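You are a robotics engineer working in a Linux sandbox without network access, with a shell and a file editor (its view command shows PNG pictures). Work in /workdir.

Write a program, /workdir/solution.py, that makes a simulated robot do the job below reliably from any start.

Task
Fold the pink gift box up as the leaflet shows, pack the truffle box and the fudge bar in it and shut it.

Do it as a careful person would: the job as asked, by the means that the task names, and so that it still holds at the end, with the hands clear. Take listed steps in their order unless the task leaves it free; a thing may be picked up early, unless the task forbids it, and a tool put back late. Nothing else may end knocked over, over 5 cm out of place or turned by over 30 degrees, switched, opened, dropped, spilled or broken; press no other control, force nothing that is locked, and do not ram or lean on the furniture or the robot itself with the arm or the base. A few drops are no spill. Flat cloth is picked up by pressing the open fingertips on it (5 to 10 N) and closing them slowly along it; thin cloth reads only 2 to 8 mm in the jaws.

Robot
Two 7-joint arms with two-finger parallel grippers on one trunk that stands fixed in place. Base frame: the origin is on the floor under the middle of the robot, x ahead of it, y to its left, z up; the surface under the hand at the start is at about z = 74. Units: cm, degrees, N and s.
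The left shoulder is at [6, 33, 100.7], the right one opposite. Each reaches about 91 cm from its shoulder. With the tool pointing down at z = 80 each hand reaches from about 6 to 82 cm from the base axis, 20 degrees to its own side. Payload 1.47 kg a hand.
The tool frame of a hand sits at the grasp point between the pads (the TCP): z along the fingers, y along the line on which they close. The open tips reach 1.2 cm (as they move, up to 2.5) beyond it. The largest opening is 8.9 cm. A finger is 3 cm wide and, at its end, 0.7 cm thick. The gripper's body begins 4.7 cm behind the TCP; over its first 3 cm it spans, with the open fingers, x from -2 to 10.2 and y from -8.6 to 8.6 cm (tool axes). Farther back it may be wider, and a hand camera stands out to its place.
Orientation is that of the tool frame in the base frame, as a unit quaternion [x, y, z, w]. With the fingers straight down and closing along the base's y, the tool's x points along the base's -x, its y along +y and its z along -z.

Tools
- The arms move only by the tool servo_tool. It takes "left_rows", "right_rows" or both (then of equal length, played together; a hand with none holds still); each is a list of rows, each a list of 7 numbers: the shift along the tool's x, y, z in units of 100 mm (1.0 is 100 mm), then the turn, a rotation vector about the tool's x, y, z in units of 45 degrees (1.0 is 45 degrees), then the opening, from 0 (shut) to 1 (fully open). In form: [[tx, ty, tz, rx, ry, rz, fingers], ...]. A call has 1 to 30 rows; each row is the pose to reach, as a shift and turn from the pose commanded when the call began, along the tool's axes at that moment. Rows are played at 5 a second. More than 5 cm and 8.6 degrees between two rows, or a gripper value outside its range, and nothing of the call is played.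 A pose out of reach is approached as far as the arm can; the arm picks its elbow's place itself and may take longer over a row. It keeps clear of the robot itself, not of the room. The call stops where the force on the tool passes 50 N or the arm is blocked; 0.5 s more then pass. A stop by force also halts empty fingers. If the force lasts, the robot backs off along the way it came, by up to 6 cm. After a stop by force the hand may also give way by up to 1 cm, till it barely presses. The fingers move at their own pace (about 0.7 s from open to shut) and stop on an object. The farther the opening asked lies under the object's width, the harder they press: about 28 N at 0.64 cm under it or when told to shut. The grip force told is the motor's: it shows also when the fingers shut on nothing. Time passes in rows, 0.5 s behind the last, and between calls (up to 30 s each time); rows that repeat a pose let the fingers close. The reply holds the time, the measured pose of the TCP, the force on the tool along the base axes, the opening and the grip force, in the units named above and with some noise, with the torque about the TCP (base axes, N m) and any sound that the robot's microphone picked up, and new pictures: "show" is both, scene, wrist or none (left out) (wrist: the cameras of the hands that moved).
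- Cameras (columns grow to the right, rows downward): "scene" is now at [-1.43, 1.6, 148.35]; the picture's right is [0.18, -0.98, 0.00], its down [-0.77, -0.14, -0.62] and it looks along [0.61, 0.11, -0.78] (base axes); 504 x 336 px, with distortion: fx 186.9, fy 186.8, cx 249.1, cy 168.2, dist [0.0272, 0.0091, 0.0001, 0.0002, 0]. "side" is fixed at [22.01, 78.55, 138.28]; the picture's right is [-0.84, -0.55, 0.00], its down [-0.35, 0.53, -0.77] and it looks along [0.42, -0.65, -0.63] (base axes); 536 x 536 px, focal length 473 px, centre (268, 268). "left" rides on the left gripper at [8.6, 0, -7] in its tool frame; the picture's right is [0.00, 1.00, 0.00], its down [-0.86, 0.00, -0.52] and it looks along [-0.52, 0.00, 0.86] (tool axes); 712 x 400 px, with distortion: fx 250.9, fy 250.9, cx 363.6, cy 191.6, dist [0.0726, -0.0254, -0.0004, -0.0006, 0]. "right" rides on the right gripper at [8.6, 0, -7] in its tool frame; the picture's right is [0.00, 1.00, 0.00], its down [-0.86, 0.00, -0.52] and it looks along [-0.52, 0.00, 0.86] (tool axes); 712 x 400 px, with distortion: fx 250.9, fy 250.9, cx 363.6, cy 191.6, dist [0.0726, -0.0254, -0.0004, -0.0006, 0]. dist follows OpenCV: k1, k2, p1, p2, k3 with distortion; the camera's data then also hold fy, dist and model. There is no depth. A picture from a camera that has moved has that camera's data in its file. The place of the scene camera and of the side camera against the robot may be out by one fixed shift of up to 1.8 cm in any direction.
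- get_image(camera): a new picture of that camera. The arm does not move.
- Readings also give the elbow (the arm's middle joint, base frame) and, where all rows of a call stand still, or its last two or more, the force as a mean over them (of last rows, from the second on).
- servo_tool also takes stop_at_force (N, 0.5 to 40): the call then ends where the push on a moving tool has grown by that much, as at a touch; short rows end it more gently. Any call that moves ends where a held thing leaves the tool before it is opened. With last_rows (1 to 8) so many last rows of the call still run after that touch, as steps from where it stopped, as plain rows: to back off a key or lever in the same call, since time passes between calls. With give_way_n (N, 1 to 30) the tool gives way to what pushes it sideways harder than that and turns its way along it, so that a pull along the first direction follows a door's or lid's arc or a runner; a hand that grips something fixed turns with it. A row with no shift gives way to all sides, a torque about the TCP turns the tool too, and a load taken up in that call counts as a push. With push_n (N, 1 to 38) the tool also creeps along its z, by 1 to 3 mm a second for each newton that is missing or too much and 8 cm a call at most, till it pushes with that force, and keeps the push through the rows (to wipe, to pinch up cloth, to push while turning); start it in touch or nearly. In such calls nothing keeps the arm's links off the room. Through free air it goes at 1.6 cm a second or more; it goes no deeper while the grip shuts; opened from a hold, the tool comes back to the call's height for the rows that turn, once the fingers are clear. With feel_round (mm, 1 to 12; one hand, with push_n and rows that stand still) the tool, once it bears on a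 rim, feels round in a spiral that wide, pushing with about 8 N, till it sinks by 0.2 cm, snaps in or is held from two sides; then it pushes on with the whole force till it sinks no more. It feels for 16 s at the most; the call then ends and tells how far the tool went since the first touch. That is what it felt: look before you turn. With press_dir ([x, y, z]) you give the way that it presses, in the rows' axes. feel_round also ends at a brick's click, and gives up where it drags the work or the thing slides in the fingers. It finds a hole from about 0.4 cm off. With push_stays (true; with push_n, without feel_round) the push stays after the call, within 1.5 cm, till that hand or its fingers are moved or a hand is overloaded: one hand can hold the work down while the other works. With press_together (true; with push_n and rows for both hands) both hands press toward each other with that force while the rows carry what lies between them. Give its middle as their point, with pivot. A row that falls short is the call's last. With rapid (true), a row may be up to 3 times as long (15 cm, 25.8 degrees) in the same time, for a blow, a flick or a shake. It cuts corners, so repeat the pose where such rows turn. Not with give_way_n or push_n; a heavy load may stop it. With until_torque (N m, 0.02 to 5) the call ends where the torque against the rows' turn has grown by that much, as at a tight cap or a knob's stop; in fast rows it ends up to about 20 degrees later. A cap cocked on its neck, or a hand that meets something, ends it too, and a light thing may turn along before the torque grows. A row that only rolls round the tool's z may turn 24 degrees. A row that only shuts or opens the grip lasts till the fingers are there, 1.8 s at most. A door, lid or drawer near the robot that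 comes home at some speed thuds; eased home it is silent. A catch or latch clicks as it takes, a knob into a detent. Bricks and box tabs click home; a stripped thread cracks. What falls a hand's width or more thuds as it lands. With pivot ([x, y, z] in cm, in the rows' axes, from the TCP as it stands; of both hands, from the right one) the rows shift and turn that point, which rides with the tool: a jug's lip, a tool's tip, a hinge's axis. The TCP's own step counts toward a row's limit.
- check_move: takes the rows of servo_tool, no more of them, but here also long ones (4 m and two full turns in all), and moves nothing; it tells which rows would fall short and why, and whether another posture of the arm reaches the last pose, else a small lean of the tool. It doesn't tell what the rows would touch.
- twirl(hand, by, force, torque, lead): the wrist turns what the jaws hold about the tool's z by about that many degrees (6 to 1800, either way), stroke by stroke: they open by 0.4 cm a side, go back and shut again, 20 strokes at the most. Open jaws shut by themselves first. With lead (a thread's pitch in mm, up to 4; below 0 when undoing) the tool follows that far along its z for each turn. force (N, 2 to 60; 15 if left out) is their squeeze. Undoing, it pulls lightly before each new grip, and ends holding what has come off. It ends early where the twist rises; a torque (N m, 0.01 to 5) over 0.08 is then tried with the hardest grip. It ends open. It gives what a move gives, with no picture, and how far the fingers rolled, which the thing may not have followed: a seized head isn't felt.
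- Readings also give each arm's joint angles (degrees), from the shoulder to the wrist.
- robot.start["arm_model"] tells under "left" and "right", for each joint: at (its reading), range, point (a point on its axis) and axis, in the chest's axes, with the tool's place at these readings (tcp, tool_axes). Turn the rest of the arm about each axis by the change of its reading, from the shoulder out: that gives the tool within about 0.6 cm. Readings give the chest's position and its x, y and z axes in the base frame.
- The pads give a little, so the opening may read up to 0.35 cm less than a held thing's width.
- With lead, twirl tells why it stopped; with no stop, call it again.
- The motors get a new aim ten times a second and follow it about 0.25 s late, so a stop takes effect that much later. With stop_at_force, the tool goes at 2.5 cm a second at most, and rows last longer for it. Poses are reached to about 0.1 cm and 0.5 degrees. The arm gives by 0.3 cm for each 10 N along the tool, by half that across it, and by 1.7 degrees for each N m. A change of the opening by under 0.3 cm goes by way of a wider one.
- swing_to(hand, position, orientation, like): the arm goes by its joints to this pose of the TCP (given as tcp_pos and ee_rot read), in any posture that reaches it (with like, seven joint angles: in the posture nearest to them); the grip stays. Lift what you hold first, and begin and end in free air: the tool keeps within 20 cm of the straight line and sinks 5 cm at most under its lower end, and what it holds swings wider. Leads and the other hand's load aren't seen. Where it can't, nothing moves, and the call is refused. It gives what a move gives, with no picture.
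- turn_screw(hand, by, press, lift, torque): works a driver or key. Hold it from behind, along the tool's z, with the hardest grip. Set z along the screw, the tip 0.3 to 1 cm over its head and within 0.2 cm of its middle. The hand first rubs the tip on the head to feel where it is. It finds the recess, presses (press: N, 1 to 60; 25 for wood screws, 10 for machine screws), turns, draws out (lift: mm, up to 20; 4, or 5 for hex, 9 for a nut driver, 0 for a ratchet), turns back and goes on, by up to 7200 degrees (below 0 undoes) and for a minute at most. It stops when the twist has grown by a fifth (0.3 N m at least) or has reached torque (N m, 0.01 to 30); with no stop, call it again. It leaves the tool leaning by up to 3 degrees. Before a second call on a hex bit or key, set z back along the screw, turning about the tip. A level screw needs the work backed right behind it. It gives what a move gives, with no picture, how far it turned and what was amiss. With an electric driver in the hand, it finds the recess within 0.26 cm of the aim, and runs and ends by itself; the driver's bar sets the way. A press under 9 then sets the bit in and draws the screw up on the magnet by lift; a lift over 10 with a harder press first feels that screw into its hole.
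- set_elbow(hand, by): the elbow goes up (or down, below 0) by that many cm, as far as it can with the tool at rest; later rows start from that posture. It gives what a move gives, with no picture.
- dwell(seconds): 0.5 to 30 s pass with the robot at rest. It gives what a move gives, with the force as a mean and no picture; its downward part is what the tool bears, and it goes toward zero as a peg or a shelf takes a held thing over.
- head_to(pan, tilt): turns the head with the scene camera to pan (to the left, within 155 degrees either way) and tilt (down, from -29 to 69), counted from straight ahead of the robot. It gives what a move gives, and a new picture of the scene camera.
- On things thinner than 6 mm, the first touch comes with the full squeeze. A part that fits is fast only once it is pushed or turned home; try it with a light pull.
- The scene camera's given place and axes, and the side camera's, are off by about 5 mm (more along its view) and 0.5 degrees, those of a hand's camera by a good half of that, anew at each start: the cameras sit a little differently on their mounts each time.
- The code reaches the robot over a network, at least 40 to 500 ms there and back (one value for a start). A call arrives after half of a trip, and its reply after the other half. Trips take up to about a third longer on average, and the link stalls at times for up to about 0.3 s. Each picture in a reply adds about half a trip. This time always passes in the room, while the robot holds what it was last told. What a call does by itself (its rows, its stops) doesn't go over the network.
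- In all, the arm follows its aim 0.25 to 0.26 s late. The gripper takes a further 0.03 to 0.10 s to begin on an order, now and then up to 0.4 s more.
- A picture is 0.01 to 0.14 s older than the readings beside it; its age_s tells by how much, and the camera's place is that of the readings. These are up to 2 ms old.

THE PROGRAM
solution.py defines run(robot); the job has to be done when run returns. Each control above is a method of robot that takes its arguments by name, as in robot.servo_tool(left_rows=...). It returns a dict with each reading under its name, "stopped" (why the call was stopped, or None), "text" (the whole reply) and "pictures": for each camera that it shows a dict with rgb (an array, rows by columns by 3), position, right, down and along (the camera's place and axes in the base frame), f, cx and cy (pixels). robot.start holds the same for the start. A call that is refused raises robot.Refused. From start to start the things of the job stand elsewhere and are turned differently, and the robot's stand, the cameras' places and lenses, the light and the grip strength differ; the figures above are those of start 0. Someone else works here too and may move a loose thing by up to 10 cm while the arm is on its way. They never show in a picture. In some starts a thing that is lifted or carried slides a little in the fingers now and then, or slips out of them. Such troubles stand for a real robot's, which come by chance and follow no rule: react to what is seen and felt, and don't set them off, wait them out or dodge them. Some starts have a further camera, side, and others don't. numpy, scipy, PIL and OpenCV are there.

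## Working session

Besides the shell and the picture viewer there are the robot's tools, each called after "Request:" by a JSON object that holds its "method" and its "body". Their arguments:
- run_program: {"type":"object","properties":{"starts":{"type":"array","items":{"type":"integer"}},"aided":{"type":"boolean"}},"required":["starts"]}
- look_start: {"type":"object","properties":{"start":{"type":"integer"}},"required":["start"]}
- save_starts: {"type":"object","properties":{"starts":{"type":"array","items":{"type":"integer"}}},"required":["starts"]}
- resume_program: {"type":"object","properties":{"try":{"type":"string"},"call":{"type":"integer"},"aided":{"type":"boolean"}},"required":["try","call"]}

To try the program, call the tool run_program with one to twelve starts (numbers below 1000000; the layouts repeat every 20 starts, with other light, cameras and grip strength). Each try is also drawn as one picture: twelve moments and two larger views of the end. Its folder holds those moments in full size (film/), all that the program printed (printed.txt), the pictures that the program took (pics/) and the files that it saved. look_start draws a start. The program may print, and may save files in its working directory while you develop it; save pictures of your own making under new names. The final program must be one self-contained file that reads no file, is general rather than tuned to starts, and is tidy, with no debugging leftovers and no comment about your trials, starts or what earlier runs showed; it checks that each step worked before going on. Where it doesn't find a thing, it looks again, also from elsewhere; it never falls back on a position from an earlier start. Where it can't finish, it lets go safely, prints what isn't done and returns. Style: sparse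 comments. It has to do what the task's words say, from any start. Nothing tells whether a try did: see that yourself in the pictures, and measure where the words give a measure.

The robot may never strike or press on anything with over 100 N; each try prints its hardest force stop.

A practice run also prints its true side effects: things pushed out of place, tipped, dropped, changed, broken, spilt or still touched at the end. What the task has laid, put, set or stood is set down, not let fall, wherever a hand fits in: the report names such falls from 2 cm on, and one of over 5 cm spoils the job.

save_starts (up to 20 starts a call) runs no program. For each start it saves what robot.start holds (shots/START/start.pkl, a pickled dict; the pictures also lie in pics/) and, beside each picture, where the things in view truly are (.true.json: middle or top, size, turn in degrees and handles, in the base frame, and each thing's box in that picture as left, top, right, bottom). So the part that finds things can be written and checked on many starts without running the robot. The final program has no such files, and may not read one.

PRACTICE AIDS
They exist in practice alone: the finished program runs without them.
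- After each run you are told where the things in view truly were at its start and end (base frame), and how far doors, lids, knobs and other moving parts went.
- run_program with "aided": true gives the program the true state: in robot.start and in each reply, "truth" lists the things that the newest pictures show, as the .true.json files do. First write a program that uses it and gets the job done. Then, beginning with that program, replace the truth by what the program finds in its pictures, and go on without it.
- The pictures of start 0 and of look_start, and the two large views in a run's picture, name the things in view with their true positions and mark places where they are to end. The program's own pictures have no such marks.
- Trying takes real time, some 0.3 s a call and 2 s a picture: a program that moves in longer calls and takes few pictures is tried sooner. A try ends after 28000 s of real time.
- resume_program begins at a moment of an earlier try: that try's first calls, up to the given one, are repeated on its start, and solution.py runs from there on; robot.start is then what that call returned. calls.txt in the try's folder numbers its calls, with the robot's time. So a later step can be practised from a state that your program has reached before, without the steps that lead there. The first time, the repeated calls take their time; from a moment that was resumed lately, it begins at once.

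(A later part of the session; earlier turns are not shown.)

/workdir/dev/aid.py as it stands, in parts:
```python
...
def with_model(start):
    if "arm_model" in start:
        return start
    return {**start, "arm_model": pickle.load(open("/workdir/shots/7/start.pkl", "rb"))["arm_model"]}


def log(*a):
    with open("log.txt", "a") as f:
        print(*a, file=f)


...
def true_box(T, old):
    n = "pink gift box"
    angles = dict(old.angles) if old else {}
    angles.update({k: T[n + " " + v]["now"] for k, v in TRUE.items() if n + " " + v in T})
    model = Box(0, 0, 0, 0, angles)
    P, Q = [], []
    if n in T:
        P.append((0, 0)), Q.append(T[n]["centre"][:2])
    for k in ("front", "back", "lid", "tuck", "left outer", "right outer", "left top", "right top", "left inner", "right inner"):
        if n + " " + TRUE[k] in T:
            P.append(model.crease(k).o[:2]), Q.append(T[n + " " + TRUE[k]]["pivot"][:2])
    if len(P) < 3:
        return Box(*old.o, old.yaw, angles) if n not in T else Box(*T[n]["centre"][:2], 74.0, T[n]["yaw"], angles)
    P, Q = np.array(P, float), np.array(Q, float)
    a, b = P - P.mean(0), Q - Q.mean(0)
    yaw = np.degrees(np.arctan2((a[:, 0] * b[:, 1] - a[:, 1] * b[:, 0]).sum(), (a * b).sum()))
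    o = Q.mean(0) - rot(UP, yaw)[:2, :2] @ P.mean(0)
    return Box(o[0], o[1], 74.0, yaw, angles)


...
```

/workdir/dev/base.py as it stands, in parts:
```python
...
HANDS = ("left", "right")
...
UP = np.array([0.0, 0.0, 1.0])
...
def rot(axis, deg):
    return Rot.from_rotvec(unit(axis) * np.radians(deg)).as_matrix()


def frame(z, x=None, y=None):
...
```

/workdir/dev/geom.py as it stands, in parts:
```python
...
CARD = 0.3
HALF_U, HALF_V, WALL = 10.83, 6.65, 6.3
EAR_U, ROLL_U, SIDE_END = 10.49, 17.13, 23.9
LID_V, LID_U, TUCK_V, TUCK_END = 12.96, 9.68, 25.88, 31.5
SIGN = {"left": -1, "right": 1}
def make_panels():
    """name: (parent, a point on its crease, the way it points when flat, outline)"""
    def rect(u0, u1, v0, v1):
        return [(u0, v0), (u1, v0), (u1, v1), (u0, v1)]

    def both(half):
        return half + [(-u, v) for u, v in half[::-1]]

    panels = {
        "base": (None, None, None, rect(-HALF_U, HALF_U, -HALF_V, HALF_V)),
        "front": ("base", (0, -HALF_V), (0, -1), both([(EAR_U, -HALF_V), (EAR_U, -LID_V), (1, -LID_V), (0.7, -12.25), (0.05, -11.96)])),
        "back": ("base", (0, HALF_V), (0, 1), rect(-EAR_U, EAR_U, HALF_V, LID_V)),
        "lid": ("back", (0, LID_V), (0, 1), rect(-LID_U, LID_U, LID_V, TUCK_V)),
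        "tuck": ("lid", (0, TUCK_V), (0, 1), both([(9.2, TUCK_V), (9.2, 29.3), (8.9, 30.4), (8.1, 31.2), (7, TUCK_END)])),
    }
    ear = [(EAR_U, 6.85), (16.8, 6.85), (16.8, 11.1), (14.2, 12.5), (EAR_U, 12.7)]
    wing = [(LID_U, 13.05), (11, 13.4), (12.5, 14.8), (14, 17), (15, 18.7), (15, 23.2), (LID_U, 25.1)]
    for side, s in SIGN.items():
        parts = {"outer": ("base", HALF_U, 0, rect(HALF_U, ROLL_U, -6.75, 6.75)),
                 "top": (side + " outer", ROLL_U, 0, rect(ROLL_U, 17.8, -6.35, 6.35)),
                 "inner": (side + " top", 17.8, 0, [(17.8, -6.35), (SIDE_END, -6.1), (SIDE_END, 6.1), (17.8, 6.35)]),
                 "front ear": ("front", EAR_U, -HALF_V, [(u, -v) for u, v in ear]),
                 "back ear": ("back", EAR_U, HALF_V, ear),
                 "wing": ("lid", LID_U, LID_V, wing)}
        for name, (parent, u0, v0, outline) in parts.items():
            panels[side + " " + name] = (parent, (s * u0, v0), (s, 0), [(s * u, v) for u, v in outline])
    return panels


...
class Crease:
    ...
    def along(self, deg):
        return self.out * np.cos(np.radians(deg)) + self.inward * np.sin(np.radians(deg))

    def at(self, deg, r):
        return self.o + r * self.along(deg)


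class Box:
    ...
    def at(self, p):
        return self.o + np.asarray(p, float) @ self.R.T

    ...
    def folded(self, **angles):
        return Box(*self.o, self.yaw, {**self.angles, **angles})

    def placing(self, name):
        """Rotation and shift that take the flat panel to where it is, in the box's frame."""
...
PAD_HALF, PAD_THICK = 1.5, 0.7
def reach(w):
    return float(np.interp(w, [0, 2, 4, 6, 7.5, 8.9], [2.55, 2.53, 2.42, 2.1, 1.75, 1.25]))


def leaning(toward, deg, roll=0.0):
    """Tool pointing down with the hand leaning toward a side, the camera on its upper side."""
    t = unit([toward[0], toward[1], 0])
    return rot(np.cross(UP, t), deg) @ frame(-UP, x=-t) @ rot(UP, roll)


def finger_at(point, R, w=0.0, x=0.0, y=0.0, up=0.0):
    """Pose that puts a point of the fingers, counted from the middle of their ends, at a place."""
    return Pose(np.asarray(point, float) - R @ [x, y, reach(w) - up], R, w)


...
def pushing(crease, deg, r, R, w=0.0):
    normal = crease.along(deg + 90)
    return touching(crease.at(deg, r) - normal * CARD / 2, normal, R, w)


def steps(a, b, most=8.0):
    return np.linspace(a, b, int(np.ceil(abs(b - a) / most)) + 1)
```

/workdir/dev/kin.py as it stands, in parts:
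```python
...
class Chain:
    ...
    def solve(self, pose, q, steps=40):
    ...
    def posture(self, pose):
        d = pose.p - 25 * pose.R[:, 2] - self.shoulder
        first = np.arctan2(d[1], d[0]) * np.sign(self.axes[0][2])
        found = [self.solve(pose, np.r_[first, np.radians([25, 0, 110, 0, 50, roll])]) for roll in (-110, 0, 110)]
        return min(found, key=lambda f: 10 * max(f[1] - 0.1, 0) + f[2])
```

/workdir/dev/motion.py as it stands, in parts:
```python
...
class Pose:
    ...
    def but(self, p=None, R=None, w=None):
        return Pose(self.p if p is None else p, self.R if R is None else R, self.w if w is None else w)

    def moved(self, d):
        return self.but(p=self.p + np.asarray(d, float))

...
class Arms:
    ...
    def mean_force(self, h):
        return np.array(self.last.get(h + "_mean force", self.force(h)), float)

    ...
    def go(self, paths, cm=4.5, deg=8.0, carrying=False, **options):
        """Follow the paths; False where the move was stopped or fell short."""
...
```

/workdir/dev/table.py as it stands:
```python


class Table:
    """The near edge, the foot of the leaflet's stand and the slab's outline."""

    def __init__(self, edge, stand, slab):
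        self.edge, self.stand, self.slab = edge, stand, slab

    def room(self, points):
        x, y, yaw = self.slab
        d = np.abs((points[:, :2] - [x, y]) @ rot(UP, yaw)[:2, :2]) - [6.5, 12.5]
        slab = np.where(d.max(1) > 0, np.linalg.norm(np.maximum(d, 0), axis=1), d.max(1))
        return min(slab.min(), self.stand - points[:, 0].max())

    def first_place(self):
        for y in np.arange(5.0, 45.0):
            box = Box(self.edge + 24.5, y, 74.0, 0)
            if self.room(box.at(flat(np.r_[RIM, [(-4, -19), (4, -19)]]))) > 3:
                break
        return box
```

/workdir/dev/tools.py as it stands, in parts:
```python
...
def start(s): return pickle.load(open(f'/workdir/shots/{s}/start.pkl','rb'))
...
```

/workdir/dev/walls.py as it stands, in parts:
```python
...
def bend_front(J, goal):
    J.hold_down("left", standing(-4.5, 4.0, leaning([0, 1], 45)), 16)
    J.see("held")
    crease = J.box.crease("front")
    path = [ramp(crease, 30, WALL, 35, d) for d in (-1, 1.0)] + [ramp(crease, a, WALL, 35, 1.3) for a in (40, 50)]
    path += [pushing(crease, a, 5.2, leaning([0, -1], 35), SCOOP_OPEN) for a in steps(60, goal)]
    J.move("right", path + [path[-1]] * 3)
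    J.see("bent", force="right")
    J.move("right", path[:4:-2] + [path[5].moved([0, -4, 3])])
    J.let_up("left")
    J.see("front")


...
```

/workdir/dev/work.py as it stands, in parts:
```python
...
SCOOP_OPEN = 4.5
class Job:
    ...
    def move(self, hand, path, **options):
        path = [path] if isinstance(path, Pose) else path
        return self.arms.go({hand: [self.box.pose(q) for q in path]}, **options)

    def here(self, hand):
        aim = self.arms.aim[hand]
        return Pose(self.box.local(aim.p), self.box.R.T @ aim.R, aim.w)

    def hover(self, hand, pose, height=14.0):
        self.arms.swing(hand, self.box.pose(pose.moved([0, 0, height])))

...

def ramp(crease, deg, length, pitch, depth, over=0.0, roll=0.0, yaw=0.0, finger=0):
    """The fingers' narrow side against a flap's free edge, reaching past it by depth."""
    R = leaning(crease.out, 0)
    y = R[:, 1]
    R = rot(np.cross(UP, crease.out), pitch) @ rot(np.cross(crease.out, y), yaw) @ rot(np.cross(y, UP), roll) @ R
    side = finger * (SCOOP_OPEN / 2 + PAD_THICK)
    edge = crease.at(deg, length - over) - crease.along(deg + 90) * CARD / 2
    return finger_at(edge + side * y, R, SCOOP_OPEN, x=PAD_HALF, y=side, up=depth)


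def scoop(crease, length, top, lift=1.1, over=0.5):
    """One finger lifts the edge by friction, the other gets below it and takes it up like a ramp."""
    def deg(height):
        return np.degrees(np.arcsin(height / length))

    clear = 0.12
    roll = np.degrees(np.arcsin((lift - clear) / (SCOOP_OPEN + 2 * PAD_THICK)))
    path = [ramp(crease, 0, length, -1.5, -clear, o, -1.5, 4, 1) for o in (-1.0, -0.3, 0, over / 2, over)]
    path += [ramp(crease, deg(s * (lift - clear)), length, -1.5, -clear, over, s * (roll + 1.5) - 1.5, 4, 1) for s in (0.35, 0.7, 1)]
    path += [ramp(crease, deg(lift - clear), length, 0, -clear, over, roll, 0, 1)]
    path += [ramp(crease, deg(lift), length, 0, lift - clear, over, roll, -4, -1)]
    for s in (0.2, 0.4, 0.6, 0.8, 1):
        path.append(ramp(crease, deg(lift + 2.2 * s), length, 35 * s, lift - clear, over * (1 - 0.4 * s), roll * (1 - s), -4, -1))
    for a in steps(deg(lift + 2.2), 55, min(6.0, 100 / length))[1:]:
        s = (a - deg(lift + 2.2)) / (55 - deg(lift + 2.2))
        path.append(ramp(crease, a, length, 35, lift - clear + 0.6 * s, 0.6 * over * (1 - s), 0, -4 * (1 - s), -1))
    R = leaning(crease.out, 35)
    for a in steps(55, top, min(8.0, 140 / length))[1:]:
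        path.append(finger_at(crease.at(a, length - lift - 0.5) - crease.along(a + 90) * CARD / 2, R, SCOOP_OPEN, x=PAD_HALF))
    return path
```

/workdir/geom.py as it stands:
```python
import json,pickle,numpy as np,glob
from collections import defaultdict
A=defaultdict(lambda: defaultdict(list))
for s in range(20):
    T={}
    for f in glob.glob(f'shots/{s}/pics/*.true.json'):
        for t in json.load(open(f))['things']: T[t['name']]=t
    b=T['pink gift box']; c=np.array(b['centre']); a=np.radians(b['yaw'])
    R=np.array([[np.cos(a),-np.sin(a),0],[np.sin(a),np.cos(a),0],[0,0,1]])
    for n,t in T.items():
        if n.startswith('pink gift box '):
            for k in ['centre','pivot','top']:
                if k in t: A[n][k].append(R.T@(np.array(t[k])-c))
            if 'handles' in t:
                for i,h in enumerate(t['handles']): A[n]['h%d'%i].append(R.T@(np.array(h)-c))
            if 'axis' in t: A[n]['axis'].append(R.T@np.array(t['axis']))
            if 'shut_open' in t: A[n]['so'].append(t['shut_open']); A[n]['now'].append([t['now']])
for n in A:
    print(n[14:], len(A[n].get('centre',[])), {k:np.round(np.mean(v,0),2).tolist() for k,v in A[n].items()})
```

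```bash
cd /workdir/dev; cat > clear.py <<'E'
"""offline: hand vs panels clearance, and IK along paths"""
import pickle,sys
def load(*files):
    ns={}
    exec("\n".join(open('/workdir/dev/'+f).read() for f in files),ns)
    return ns
import numpy as np, cv2
def boxpts(x,y,z,step=0.45):
    ax=[np.linspace(a,b,max(2,int(abs(b-a)/step)+2)) for a,b in (x,y,z)]
    g=np.stack(np.meshgrid(*ax,indexing='ij'),-1)
    m=np.zeros(g.shape[:3],bool); m[[0,-1]]=True; m[:,[0,-1]]=True; m[:,:,[0,-1]]=True
    return g[m]
def hand_parts(w):
    r=float(np.interp(w,[0,2,4,6,7.5,8.9],[2.55,2.53,2.42,2.1,1.75,1.25]))
    P={}
    Y=np.interp(w,[0,4.5,8.9],[5.2,7.3,8.7]); Z=np.interp(w,[0,4.5,8.9],[-3.8,-5.2,-7])
    for s,n in ((1,'+'),(-1,'-')):
        P['pad'+n]=np.r_[boxpts((-1.55,1.55),(w/2,w/2+.7),(r-4.2,r)),boxpts((-1.1,1.1),(w/2+.7,w/2+1.35),(r-4.2,r-1))]*[1,s,1]
        line=[(w/2+1.35,r-4.2),(w/2+2.0,r-5.2),(Y,Z),(Y,Z-1.2),(5.2,-8.5)]; inner=[(w/2+.2,r-4.2),(max(w/2-2,.3),-4.7)]
        L=np.concatenate([np.linspace(a,b,7) for l in (line,inner) for a,b in zip(l,l[1:])])
        P['link'+n]=np.array([(x,s*y,z) for x in (-1.4,0,1.4) for y,z in L])
    P['body']=np.r_[boxpts((-2.6,2.6),(-5.2,5.2),(-9,-4.7),.9),boxpts((-3.6,3.6),(-5.2,5.2),(-15.5,-9),1.2),boxpts((-5.8,-3.4),(-2,2),(-12.2,-8.3),1)]
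    P['cam']=np.r_[boxpts((7.4,11),(-1.4,1.4),(-10,-6.7),.8),np.linspace((3.7,0,-12),(8,0,-9.5),6)]
    a=np.linspace(0,6.28,16)
    P['wrist']=np.array([(rr*np.cos(t),rr*np.sin(t),z) for z,rr in ((-16,4),(-19,4),(-22,5),(-26,5.5),(-30,5.5)) for t in a])
    return P
def poly_dist(pts,poly):
    poly=np.array(poly,float); a=poly; b=np.roll(poly,-1,0); d=b-a
    t=np.clip(((pts[:,None]-a)*d).sum(-1)/(d*d).sum(-1),0,1)
    dist=np.linalg.norm(pts[:,None]-a-t[...,None]*d,axis=-1).min(1)
    y=pts[:,1:2]; cross=((a[:,1]>y)!=(b[:,1]>y))&(pts[:,0:1]<a[:,0]+(y-a[:,1])*d[:,0]/np.where(d[:,1]==0,1e-9,d[:,1]))
    return np.where(cross.sum(1)%2==1,-dist,dist)
def clearance(ns,box,pose,skip=()):
    out={}
    for part,P in hand_parts(pose.w).items():
        W=pose.p+P@pose.R.T
        out[part,'table']=W[:,2].min()
        for name,(_,_,_,shape) in ns['PANELS'].items():
            if name in skip: continue
            R,t=box.placing(name); q=(W-t)@R
            dz=np.abs(q[:,2]-.15)-.15
            near=dz<2
            if not near.any(): continue
            d=poly_dist(q[near,:2],shape)
            out[part,name]=np.hypot(np.maximum(d,0),np.maximum(dz[near],0)).min()
    return out
def report(ns,items,limit=0.8,skip=()):
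    """items: (tag, box, pose)"""
    for tag,box,pose in items:
        c=clearance(ns,box,pose,skip)
        print(tag,'w%.1f'%pose.w,' '.join('%s/%s:%.1f'%(a,''.join(x[0] for x in b.split()) if ' ' in b else b,v) for (a,b),v in sorted(c.items(),key=lambda k:k[1]) if v<limit))
START=pickle.load(open('/workdir/shots/7/start.pkl','rb'))
def ik(ns,hand,box,path):
    ch=ns['Chain'](START,hand); q,m,c=ch.posture(box.pose(path[0])); Q=[q];M=[m]
    for p in path[1:]:
        q,m,c=ch.solve(box.pose(p),q,15); Q.append(q);M.append(m)
    Q=np.degrees(Q)
    return 'miss %.1f  lo %s hi %s'%(max(M),np.round(Q.min(0)).astype(int).tolist(),np.round(Q.max(0)).astype(int).tolist())
def between(a,b):
    from scipy.spatial import cKDTree
    A,B=[p.p+np.concatenate(list(hand_parts(p.w).values()))@p.R.T for p in (a,b)]
    return cKDTree(A).query(B)[0].min()
E
cat > sides.py <<'E'


def on_wall(box, u, lean, w, deg=None):
    """Fingers astride the front wall, leaning along it toward +u."""
    crease = box.crease("front", (u, -HALF_V))
    deg = box.angles["front"] if deg is None else deg
    up, side = crease.along(deg), np.array([1.0 if u > 0 else -1.0, 0, 0])
    z = -(up * np.cos(np.radians(lean)) + np.abs(side) * np.sin(np.radians(lean)))
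    return finger_at(crease.at(deg, 3.4), frame(z, x=-side), 0).but(w=w)


def ear_path(box, side, end, top=140):
    s, back = SIGN[side], end == "back"
    crease = box.crease(f"{side} {end} ear", (s * EAR_U, (HALF_V + 2.7) * (1 if back else -1)))
    path = []
    for a in [-50, -30] + list(steps(-10, top, 12)):
        swing = np.radians(np.interp(a, [40, 130], [0, 40]) if back else 0)
        lean = np.interp(a, [40, 130], [58, 42]) if back else 30
        path.append((a, pushing(crease, a, 4.4, leaning([s * np.cos(swing), -np.sin(swing)], lean))))
    return path


def rolled(box, side, outer, inner):
    """The side wall with its outer part at one angle and its inner part pointing at another."""
    top = min((inner - outer) / 2, 90)
    return box.folded(**{side + " outer": outer, side + " top": top, side + " inner": inner - outer - top})


def one_finger(point, normal, R, w, finger):
    """Pose in which one finger of the open hand touches a plane at a point, pressing along its normal."""
    corners = np.array([(0, finger * (w / 2 + y), z) for y, z in ((0, 0), (PAD_THICK, 0), (1.35, -1.0))]) @ R.T
    lead = corners @ normal
    weight = np.exp((lead - lead.max()) / 0.15)
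    contact = weight @ corners / weight.sum()
    return finger_at(np.asarray(point, float) - contact - normal * (lead.max() - contact @ normal), R, w)


def nutcracker(point, normal, R, back, back_normal, least=0.0, most=7.5):
    """One finger presses at a point while the other reaches to the plane behind it."""
    finger = 1 if R[:, 1] @ back_normal > 0 else -1
    w = most
    for _ in range(2):
        pose = one_finger(point, normal, R, w, finger)
        tip = pose.p + R @ [0, -finger * w / 2, reach(w)]
        w = float(np.clip(w + (tip - back) @ back_normal / max(finger * R[:, 1] @ back_normal, 0.2), least, most))
    return one_finger(point, normal, R, w, finger)


def roll_path(box, side, first):
    s, path = SIGN[side], []
    wall = box.crease(side + " outer")
    for b in list(steps(first - 8, 180, 11)) + list(steps(180, 270, 7))[1:]:
        state = rolled(box, side, min(b, np.interp(b, [first, 110], [first, 93])), b)
        crease = state.crease(side + " inner")
        R = rot([0, s, 0], np.interp(b, [100, 140, 180, 215], [58, 42, 20, 0])) @ frame(-UP, x=[0, -1, 0])
        normal = wall.along(b + 90)
        point = crease.o + np.interp(b, [215, 270], [4.4, 3.7]) * wall.along(b) - normal * CARD / 2
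        back = wall.at(90, 3) + np.interp(b, [140, 190], [1.5, -0.15]) * wall.out
        pose = nutcracker(point, normal, R, back, -wall.out, least=np.interp(b, [90, 140, 200], [3.0, 4.0, 0]), most=np.interp(b, [70, 140], [3, 7]))
        path.append((state, pose))
    return path
E
cat > t1.py <<'E'
from clear import *
ns=load('base.py','kin.py','motion.py','geom.py','work.py','sides.py'); globals().update({k:v for k,v in ns.items() if k[0]!='_'})
b=Box(48,27,74,-90,dict(front=88,back=76,lid=10))
print('back ear'); P=ear_path(b,'right','back')
report(ns,[(round(a),b.folded(**{'right back ear':max(a,0)}),p) for a,p in P[::2]])
for h in HANDS: print(h,ik(ns,h,b,[p for a,p in ear_path(b,h,'back')]))
b=b.folded(**{'right back ear':75})
print('front ear'); P=ear_path(b,'right','front')
report(ns,[(round(a),b.folded(**{'right front ear':max(a,0)}),p) for a,p in P[::2]])
for h in HANDS: print(h,ik(ns,h,b,[p for a,p in ear_path(b,h,'front')]))
b=b.folded(**{'right back ear':90,'right front ear':90})
print('roll'); P=roll_path(b,'right',47)
report(ns,[((round(s.angles['right outer']),round(s.angles['right top']+s.angles['right inner'])),s,p) for s,p in P[::2]])
for h in HANDS: print(h,ik(ns,h,b,[p for a,p in roll_path(b,h,47)]))
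for h in HANDS: print('hold',h,ik(ns,h,b,[on_wall(b,SIGN[h]*5,SIGN[h]*35,0)]))
hold=on_wall(b,-5,-35,0)
print(min(between(hold,p) for s,p in P),min(between(hold,p) for e in ('back','front') for s,p in ear_path(b,'right',e)))
report(ns,[('hold',b,hold)])
E
python3 t1.py
```

```text
back ear
-50 w0.0 
-10 w0.0 pad+/table:0.3 pad-/table:0.3 pad-/rbe:0.4 link-/rbe:0.7
13 w0.0 pad-/rbe:0.0 pad+/table:0.3 pad-/table:0.3 pad-/ro:0.4
36 w0.0 pad-/rbe:0.0 pad+/ro:0.4 pad-/ro:0.4 pad+/rbe:0.5 pad+/table:0.7 pad-/table:0.7
59 w0.0 pad-/rbe:0.0 pad+/rbe:0.4
82 w0.0 pad-/rbe:0.0 pad+/rbe:0.3
105 w0.0 pad-/rbe:0.0 pad+/rbe:0.1
128 w0.0 pad+/rbe:0.0 pad-/rbe:0.0
left miss 0.0  lo [-41, 14, 4, 85, 40, 37, -145] hi [-20, 52, 10, 140, 82, 81, -139]
right miss 0.0  lo [18, 36, -13, 85, 76, 1, -139] hi [66, 53, 15, 109, 124, 41, -102]
front ear
-50 w0.0 
-10 w0.0 pad+/rfe:0.7
13 w0.0 pad+/rfe:0.0 pad+/ro:0.6
36 w0.0 pad+/rfe:0.0 pad-/rfe:0.6 pad+/ro:0.8 pad-/ro:0.8
59 w0.0 pad+/rfe:0.0 pad-/rfe:0.3
82 w0.0 pad+/rfe:0.0 pad-/rfe:0.1
105 w0.0 pad-/rfe:0.0 pad+/rfe:0.1
128 w0.0 pad-/rfe:0.0 pad+/rfe:0.4
left miss 0.0  lo [-34, 3, 1, 132, 33, 47, -146] hi [-22, 16, 5, 149, 39, 51, -138]
right miss 0.0  lo [36, 25, 11, 106, 40, 13, -97] hi [45, 37, 13, 124, 60, 20, -78]
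roll
(39, 0) w3.0 pad+/ri:0.0
(57, 4) w3.0 pad+/ri:0.0
(73, 10) w3.0 pad+/ri:0.0
(89, 15) w3.6 pad+/ri:0.0
(93, 33) w6.2 pad+/ri:0.0
(93, 54) w6.7 pad+/ri:0.0
(93, 76) w6.1 pad+/ri:0.0 pad-/ro:0.7 pad-/rbe:0.7 pad-/rfe:0.7
(93, 94) w5.3 pad+/ri:0.0 pad-/ro:0.1 pad-/rbe:0.1 pad-/rfe:0.1 pad-/rt:0.6
(93, 108) w4.9 pad-/ro:0.0 pad+/ri:0.0 pad-/rfe:0.0 pad-/rbe:0.0 pad-/rt:0.4
(93, 122) w4.5 pad+/ri:0.0 pad-/ro:0.0 pad-/rfe:0.0 pad-/rbe:0.0 pad-/rt:0.2 pad-/ri:0.7
(93, 135) w3.7 pad-/ro:0.0 pad+/ri:0.0 pad-/rbe:0.0 pad-/rfe:0.0 pad-/rt:0.1 pad-/ri:0.7
(93, 149) w2.8 pad+/ri:0.0 pad-/ro:0.0 pad-/rbe:0.0 pad-/rfe:0.0 pad-/rt:0.2 pad-/ri:0.7 link-/rt:0.8
(93, 163) w1.9 pad+/ri:0.0 pad-/ro:0.0 pad-/rbe:0.0 pad-/rfe:0.0 pad-/rt:0.2 link-/rt:0.5 link-/ro:0.6 pad-/ri:0.7
(93, 177) w1.0 pad-/ro:0.0 pad+/ri:0.0 pad-/rbe:0.0 pad-/rfe:0.0 pad+/rt:0.1 pad-/rt:0.2 link+/rt:0.5 link-/rt:0.5 link-/ro:0.5 link+/ri:0.5 pad+/rfe:0.7 pad+/rbe:0.7 pad+/ro:0.7 pad-/ri:0.7
left miss 0.0  lo [-45, 7, -11, 99, 2, 32, 120] hi [6, 41, 5, 139, 44, 86, 175]
right miss 11.8  lo [22, 26, -49, 70, 44, 28, 125] hi [81, 60, 8, 121, 95, 68, 175]
hold left miss 0.0  lo [-20, 5, 2, 145, 46, 50, -145] hi [-20, 5, 2, 145, 46, 50, -145]
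hold right miss 0.0  lo [41, 35, 17, 109, 53, 12, -87] hi [41, 35, 17, 109, 53, 12, -87]
5.139517197771644 5.26371173707438
hold w0.0 pad+/front:0.0 pad-/front:0.0 link+/front:0.1 link-/front:0.1
```

```bash
cd /workdir/dev; python3 - <<'E'
s=open('sides.py').read()
s=s.replace("""    corners = np.array([(0, finger * (w / 2 + y), z) for y, z in ((0, 0), (PAD_THICK, 0), (1.35, -1.0))]) @ R.T
""","""    outline = (PAD_HALF, 0, 0), (PAD_HALF, PAD_THICK, 0), (1.1, 1.35, -1.0)
    corners = np.array([(s * x, finger * (w / 2 + y), z) for x, y, z in outline for s in (-1, 1)]) @ R.T
""")
s=s.replace("@ frame(-UP, x=[0, -1, 0])","@ leaning([0, -1], 27)")
open('sides.py','w').write(s)
s=open('t1.py').read()
s=s.replace("report(ns,[(round(a)","0 and report(ns,[(round(a)").replace("for s,p in P[::2]])\nfor h in HANDS: print(h,ik(ns,h,b,[p for a,p in roll","for s,p in P[::3]],limit=1.9,skip=('right front ear','right back ear','right top'))\nfor h in HANDS: print(h,ik(ns,h,b,[p for a,p in roll")
open('t1.py','w').write(s)
E
python3 t1.py | tail -16
```

```text
roll
(39, 0) w3.0 pad-/ri:0.0 link-/ri:0.8 link+/table:1.9
(65, 7) w3.0 pad-/ri:0.0
(89, 15) w3.3 pad-/ri:0.0 pad+/ri:1.3 pad+/ro:1.8
(93, 44) w6.2 pad-/ri:0.0 pad+/ro:1.2
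(93, 76) w5.7 pad-/ri:0.0 pad+/ro:0.4 pad+/ri:1.6
(93, 101) w4.9 pad+/ro:0.0 pad-/ri:0.0 pad+/ri:0.9 cam/lid:1.9
(93, 122) w4.5 pad+/ro:0.0 pad-/ri:0.0 pad+/ri:0.7 link+/ri:1.7 link+/ro:1.7 cam/rw:1.8 cam/lid:1.8
(93, 142) w3.3 pad+/ro:0.0 pad-/ri:0.0 link+/ro:0.7 pad+/ri:0.7 link+/ri:1.1 cam/lid:1.8 cam/rw:1.8
(93, 163) w2.0 pad+/ro:0.0 pad-/ri:0.0 link+/ro:0.2 pad+/ri:0.7 link+/ri:0.9 link-/ri:1.1 pad-/ro:1.6 link-/ro:1.7
left miss 0.0  lo [-52, -1, -10, 122, 61, -4, -109] hi [15, 30, 6, 150, 115, 71, -72]
right miss 0.0  lo [26, 32, -19, 93, -33, -59, 58] hi [68, 43, 3, 135, 2, 35, 83]
hold left miss 0.0  lo [-20, 5, 2, 145, 46, 50, -145] hi [-20, 5, 2, 145, 46, 50, -145]
hold right miss 0.0  lo [41, 35, 17, 109, 53, 12, -87] hi [41, 35, 17, 109, 53, 12, -87]
4.596947555219338 5.26371173707438
hold w0.0 pad+/front:0.0 pad-/front:0.0 link+/front:0.1 link-/front:0.1
```

```bash
cd /workdir/dev; python3 - <<'E'
s=open('sides.py').read()
s=s.replace("leaning([0, -1], 27)","leaning([0, -1], 35)")
s+='''

def take_wall(J, hand, u, lean, upright=88.0):
    """Grip the front wall, set it upright and bear on it a little."""
    def at(w, deg=None):
        return on_wall(J.box, u, lean, w, deg)

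    J.hover(hand, at(4.0), 10)
    J.move(hand, [at(4.0).moved(-5 * at(4.0).R[:, 2]), at(4.0), at(4.0), at(0), at(0)], cm=2.5)
    J.move(hand, [at(0, a).moved([0, 0, -0.1]) for a in steps(J.box.angles["front"], upright, 4)] + [at(0, upright).moved([0, 0, -0.1])] * 3)
    log("took", hand, round(J.arms.last[hand + "_gripper_width"], 2), np.round(J.box.R.T @ J.arms.mean_force(hand), 1))


def leave_wall(J, hand):
    q = J.here(hand).but(w=4.5)
    J.move(hand, [q] * 3 + [q.moved(-6 * q.R[:, 2]), q.moved(-6 * q.R[:, 2] + 10 * UP)])


def carry(J, hand, goal):
    q = J.here(hand).moved([0, 0, 0.25])
    a = J.box
    turn = (goal.yaw - a.yaw + 180) % 360 - 180
    way = [Box(*(a.o + s * (goal.o - a.o)), a.yaw + s * turn, a.angles) for s in np.linspace(0, 1, 9)]
    J.arms.go({hand: [b.pose(q) for b in way] + [way[-1].pose(q.moved([0, 0, -0.25]))] * 2}, cm=2, deg=4)
    J.box = way[-1]


def fold_ear(J, side, end, top=140):
    path = [q for _, q in ear_path(J.box, side, end, top)]
    start = path[0].moved([5 * SIGN[side], 0, 5])
    J.hover(side, start, 6)
    J.move(side, [start] + path + path[-1:] * 3, cm=2.5)
    J.see("ear bent", force=side)
    back = path[-2:-8:-1]
    J.move(side, back + [back[-1].moved(-7 * back[-1].R[:, 2]), back[-1].moved(-7 * back[-1].R[:, 2] + 6 * UP)], cm=3)
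    J.see(side + " " + end + " ear")


def raise_side(J, side, top=97):
    crease, length = J.box.crease(side + " outer"), TAB_END - HALF_U
    path = scoop(crease, length, top, lift=1.3, over=0.45, gap=6.0)
    J.hover(side, path[0], 8)
    J.move(side, [path[0].moved([0, 0, 1])])
    J.move(side, path + path[-1:] * 3)
    J.see("raised", force=side)
    J.move(side, path[-2:-6:-1] + [ramp(crease, a, length, 35, d, gap=6.0) for a, d in ((55, 1.5), (42, 1.5), (36, 1.0), (36, -2), (45, -9))], cm=3)
    J.see(side + " side")


def roll_side(J, side):
    first = J.box.angles[side + " outer"]
    path = [q for _, q in roll_path(J.box, side, first)]
    start = path[0].moved(7 * J.box.crease(side + " outer").along(first - 12))
    J.hover(side, start, 4)
    J.move(side, [start] + path[:10], cm=2.5)
    for i in range(10, len(path), 3):
        J.see("rolling %d" % i, force=side)
        J.move(side, path[i:i + 3] + path[i:i + 3][-1:] * 2, cm=2.5)
    J.move(side, [path[-1].but(w=0)] * 4)
    J.see("pinched %.2f" % J.arms.last[side + "_gripper_width"], force=side)
    q = path[-1].but(w=4)
    J.move(side, [q] * 3 + [q.moved(-7 * q.R[:, 2]), q.moved(-7 * q.R[:, 2] + [8 * SIGN[side], 0, 6])])
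    J.see(side + " rolled")
'''
open('sides.py','w').write(s)
s=open('work.py').read()
s=s.replace("yaw=0.0, finger=0):","yaw=0.0, finger=0, gap=SCOOP_OPEN):").replace("finger * (SCOOP_OPEN / 2","finger * (gap / 2").replace("R, SCOOP_OPEN, x","R, gap, x")
s=s.replace("lift=1.1, over=0.5):","lift=1.1, over=0.5, gap=SCOOP_OPEN):").replace("/ (SCOOP_OPEN + 2","/ (gap + 2")
import re
s=re.sub(r"(ramp\(crease, [^\n]*?, -?1)\)",r"\1, gap)",s)
open('work.py','w').write(s)
s=open('geom.py').read()
s=s.replace("EAR_U, ROLL_U, SIDE_END = 10.49, 17.13, 23.9","EAR_U, ROLL_U, SIDE_END, TAB_END = 10.49, 17.13, 23.9, 24.1")
open('geom.py','w').write(s)
E
sed -n '/^def scoop/,$p' work.py
cat > e10.py <<'E'


def run(robot):
    J = Job(robot)
    J.see("start", ("left", "scene", "right"))
    take_wall(J, "right", 4, 0)
    carry(J, "right", Box(48, 27, 74, -90))
    J.see("carried")
    leave_wall(J, "right")
    J.see("left")
    take_wall(J, "left", -5, -35)
    J.see("held")
    fold_ear(J, "right", "back")
    fold_ear(J, "right", "front")
    leave_wall(J, "left")
    J.see("left")
    take_wall(J, "right", 5, 35)
    J.see("held")
    fold_ear(J, "left", "back")
    fold_ear(J, "left", "front")
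    raise_side(J, "left")
    leave_wall(J, "right")
    J.see("left")
    take_wall(J, "left", -5, -35)
    J.see("held")
    raise_side(J, "right")
    roll_side(J, "right")
E
./build.sh base.py kin.py motion.py geom.py work.py walls.py sides.py table.py aid.py e10.py
```

```text
def scoop(crease, length, top, lift=1.1, over=0.5, gap=SCOOP_OPEN):
    """One finger lifts the edge by friction, the other gets below it and takes it up like a ramp."""
    def deg(height):
        return np.degrees(np.arcsin(height / length))

    clear = 0.12
    roll = np.degrees(np.arcsin((lift - clear) / (gap + 2 * PAD_THICK)))
    path = [ramp(crease, 0, length, -1.5, -clear, o, -1.5, 4, 1, gap) for o in (-1.0, -0.3, 0, over / 2, over)]
    path += [ramp(crease, deg(s * (lift - clear)), length, -1.5, -clear, over, s * (roll + 1.5) - 1.5, 4, 1, gap) for s in (0.35, 0.7, 1)]
    path += [ramp(crease, deg(lift - clear), length, 0, -clear, over, roll, 0, 1, gap)]
    path += [ramp(crease, deg(lift), length, 0, lift - clear, over, roll, -4, -1, gap)]
    for s in (0.2, 0.4, 0.6, 0.8, 1):
        path.append(ramp(crease, deg(lift + 2.2 * s), length, 35 * s, lift - clear, over * (1 - 0.4 * s), roll * (1 - s), -4, -1, gap))
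    for a in steps(deg(lift + 2.2), 55, min(6.0, 100 / length))[1:]:
        s = (a - deg(lift + 2.2)) / (55 - deg(lift + 2.2))
        path.append(ramp(crease, a, length, 35, lift - clear + 0.6 * s, 0.6 * over * (1 - s), 0, -4 * (1 - s), -1, gap))
    R = leaning(crease.out, 35)
    for a in steps(55, top, min(8.0, 140 / length))[1:]:
        path.append(finger_at(crease.at(a, length - lift - 0.5) - crease.along(a + 90) * CARD / 2, R, gap, x=PAD_HALF))
    return path
```

Request:
{"method": "resume_program", "body": {"try": "020_start7", "call": 113, "aided": true}}

```text
start 7: the program ran to its end; ended at 311 s after 119 calls; force stops 3, the hardest at 74 N; side effects: gift front is still touched; picture: runs/021_start7/film.png
truly, at the start (base frame, cm): pink gift box middle [48.2, 17.1, 74.1], turned -87.0 degrees; truffle box middle [61.8, -11.3, 76.1], turned 131.0 degrees; pink gift box inside top [48.6, 17.2, 74.3], turned -87.0 degrees; fudge bar middle [54.0, -19.0, 76.1], turned 138.0 degrees; pink gift box left front ear middle [37.7, 30.0, 74.1], turned to -0.0 degrees (shut 90.0, open 0.0); pink gift box left outer wall middle [47.4, 31.1, 74.1], turned to 0.0 degrees (shut 90.0, open 0.0); pink gift box right inner wall middle [49.5, -3.7, 74.1], turned to 0.0 degrees (shut 90.0, open 0.0); pink gift box left wall top middle [47.2, 34.6, 74.1], turned to 0.0 degrees (shut 90.0, open 0.0); marble slab middle [57.9, -15.2, 74.6], turned 135.0 degrees; pink gift box front wall middle [38.4, 16.6, 74.1], turned to 0.0 degrees (shut 90.0, open 0.0); pink gift box left inner wall middle [47.0, 38.0, 74.1], turned to 0.0 degrees (shut 90.0, open 0.0); pink gift box right wall top middle [49.3, -0.3, 74.1], turned to 0.0 degrees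 (shut 90.0, open 0.0); pink gift box left back ear middle [57.1, 31.2, 74.1], turned to 0.0 degrees (shut 90.0, open 0.0); pink gift box right front ear middle [39.4, 3.1, 74.1], turned to -0.0 degrees (shut 90.0, open 0.0); pink gift box right outer wall middle [49.0, 3.2, 74.1], turned to 0.0 degrees (shut 90.0, open 0.0); pink gift box back wall middle [58.0, 17.7, 74.1], turned to -0.0 degrees (shut 90.0, open 0.0)
truly, at the end (base frame, cm): pink gift box middle [48.0, 26.8, 74.2], turned -90.0 degrees; truffle box middle [61.8, -11.3, 76.1], turned 131.0 degrees; pink gift box inside top [48.4, 26.8, 74.3], turned -90.0 degrees; fudge bar middle [54.0, -19.0, 76.1], turned 138.0 degrees; pink gift box left front ear middle [44.1, 37.8, 77.3], turned to 79.1 degrees (shut 90.0, open 0.0); pink gift box front wall middle [41.2, 26.8, 77.3], turned to 87.2 degrees (shut 90.0, open 0.0); pink gift box left outer wall middle [47.9, 40.5, 75.6], turned to 26.8 degrees (shut 90.0, open 0.0); pink gift box left wall top middle [47.9, 43.5, 77.2], turned to 14.0 degrees (shut 90.0, open 0.0); pink gift box left back ear middle [53.1, 38.3, 78.0], turned to 71.9 degrees (shut 90.0, open 0.0); pink gift box left inner wall middle [47.9, 46.1, 79.5], turned to 1.2 degrees (shut 90.0, open 0.0); pink gift box right inner wall middle [48.1, 7.1, 77.5], turned to -0.1 degrees (shut 90.0, open 0.0); pink gift box right front ear middle [43.8, 14.7, 77.3], turned to 56.9 degrees (shut 90.0, open 0.0); pink gift box back wall middle [55.9, 26.9, 77.1], turned to 67.3 degrees (shut 90.0, open 0.0); pink gift box right wall top middle [48.1, 9.5, 75.0], turned to 42.0 degrees (shut 90.0, open 0.0); pink gift box right outer wall middle [48.1, 12.8, 74.5], turned to 5.2 degrees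 (shut 90.0, open 0.0); pink gift box right back ear middle [53.3, 15.4, 78.0], turned to 71.0 degrees (shut 90.0, open 0.0)
truly, parts that move: pink gift box left front ear turns from 90 (shut) to 0 (open) degrees: -0 at the start, -22.2 to 137.7 on the way, 79.1 at the end; pink gift box left outer wall turns from 90 (shut) to 0 (open) degrees: 0 at the start, -0.1 to 81.7 on the way, 26.8 at the end; pink gift box right inner wall turns from 90 (shut) to 0 (open) degrees: 0 at the start, -0.7 to 0 on the way, -0.1 at the end; pink gift box left wall top turns from 90 (shut) to 0 (open) degrees: 0 at the start, -0.3 to 26.3 on the way, 14 at the end; pink gift box front wall turns from 90 (shut) to 0 (open) degrees: 0 at the start, 0 to 144.7 on the way, 87.2 at the end; pink gift box left inner wall turns from 90 (shut) to 0 (open) degrees: 0 at the start, 0 to 7.4 on the way, 1.2 at the end; pink gift box right wall top turns from 90 (shut) to 0 (open) degrees: 0 at the start, -0.1 to 42.2 on the way, 42 at the end; pink gift box left back ear turns from 90 (shut) to 0 (open) degrees: 0 at the start, -13.7 to 136.7 on the way, 71.9 at the end
```

```bash
cd /workdir/dev; ls ../runs | tail -3; ./lg 1 230; cat ../runs/021_start7/printed.txt | tail
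```

```text
019_start7
020_start7
021_start7
== 021_start7/
start [t=156] front=73 back=76 lid=10 Lfe=-7 Lbe=-3 Rbe=-3
took right 0.29 [-0.3 -0.4  2.7]
carried [t=172] front=88 back=70 Rfe=-7 moved [-0.1, -0.0] 0.4
left [t=175] front=77
took left 0.28 [ 0.1 -0.7  3.6]
held [t=184] front=88 moved [0.1, 0.1] -0.1
ear bent [t=193] lid=8 Rbe=135 f[0.6, -0.1, 0.4]
right back ear [t=196] back=67 Rbe=71
ear bent [t=205] Rfe=138 f[0.2, 0.4, 0.1]
right front ear [t=208] Rfe=73
left [t=211] front=77
took right 0.27 [-0.3 -0.   1.5]
held [t=219] front=88 moved [0.2, 0.0] 0.2
ear bent [t=228] back=70 Lbe=136 Lw=-2 f[-0.7, -0.1, 0.0]
left back ear [t=231] back=66 Lbe=72
ear bent [t=239] Lfe=138 f[-0.5, 0.7, -0.3]
left front ear [t=242] Lfe=73
raised [t=254] Lo=82 Lt=25 Li=7 Lfe=89 Lbe=86 f[-0.9, 0.0, 0.4]
left side [t=257] Lt=14 Lfe=83 moved [-1.2, -0.0] -0.4
left [t=260] front=78 Lo=36 Lfe=73 Lbe=72 moved [1.1, 0.0] 0.6
took left 0.27 [ 0.1 -0.8  3.5]
held [t=269] front=88 Lo=32 Lfe=82
raised [t=280] Lo=27 Lfe=80 Ro=5 Rt=23 f[0.1, 0.0, 0.3]
right side [t=283] 
   swing stopped stopped (right hand): the force on the tool passed its limit at 61 N (the readings are from after the stop); the commanded pose is now the measured one
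   ! {'right': 4.4} stopped in row 3 (right hand): the force on the tool passed its limit at 54 N (the readings are from after the stop); the commanded pose is now the measured one
   ! {'right': 18.6} stopped in row 3 (right hand): the force on the tool passed its limit at 74 N (the readings are from after the stop); the commanded pose is now the measured one
rolling 10 [t=290]  f[0.7, -0.1, 1.7]
rolling 13 [t=293] Rt=42 f[-0.2, -0.0, -0.2]
rolling 16 [t=296]  f[-0.1, 0.1, 0.2]
rolling 19 [t=298]  f[0.3, -0.2, -0.2]
rolling 22 [t=300]  f[0.2, 0.2, -0.2]
rolling 25 [t=302]  f[-0.0, 0.3, 0.2]
rolling 28 [t=304]  f[0.3, 0.1, -0.2]
pinched 0.00 [t=307] Lo=26 Rfe=76 moved [0.0, -0.1] -0.6 f[0.7, 2.8, 2.9]
right rolled [t=310] Lo=27 Rfe=57 moved [-0.0, 0.1] 0.7
```

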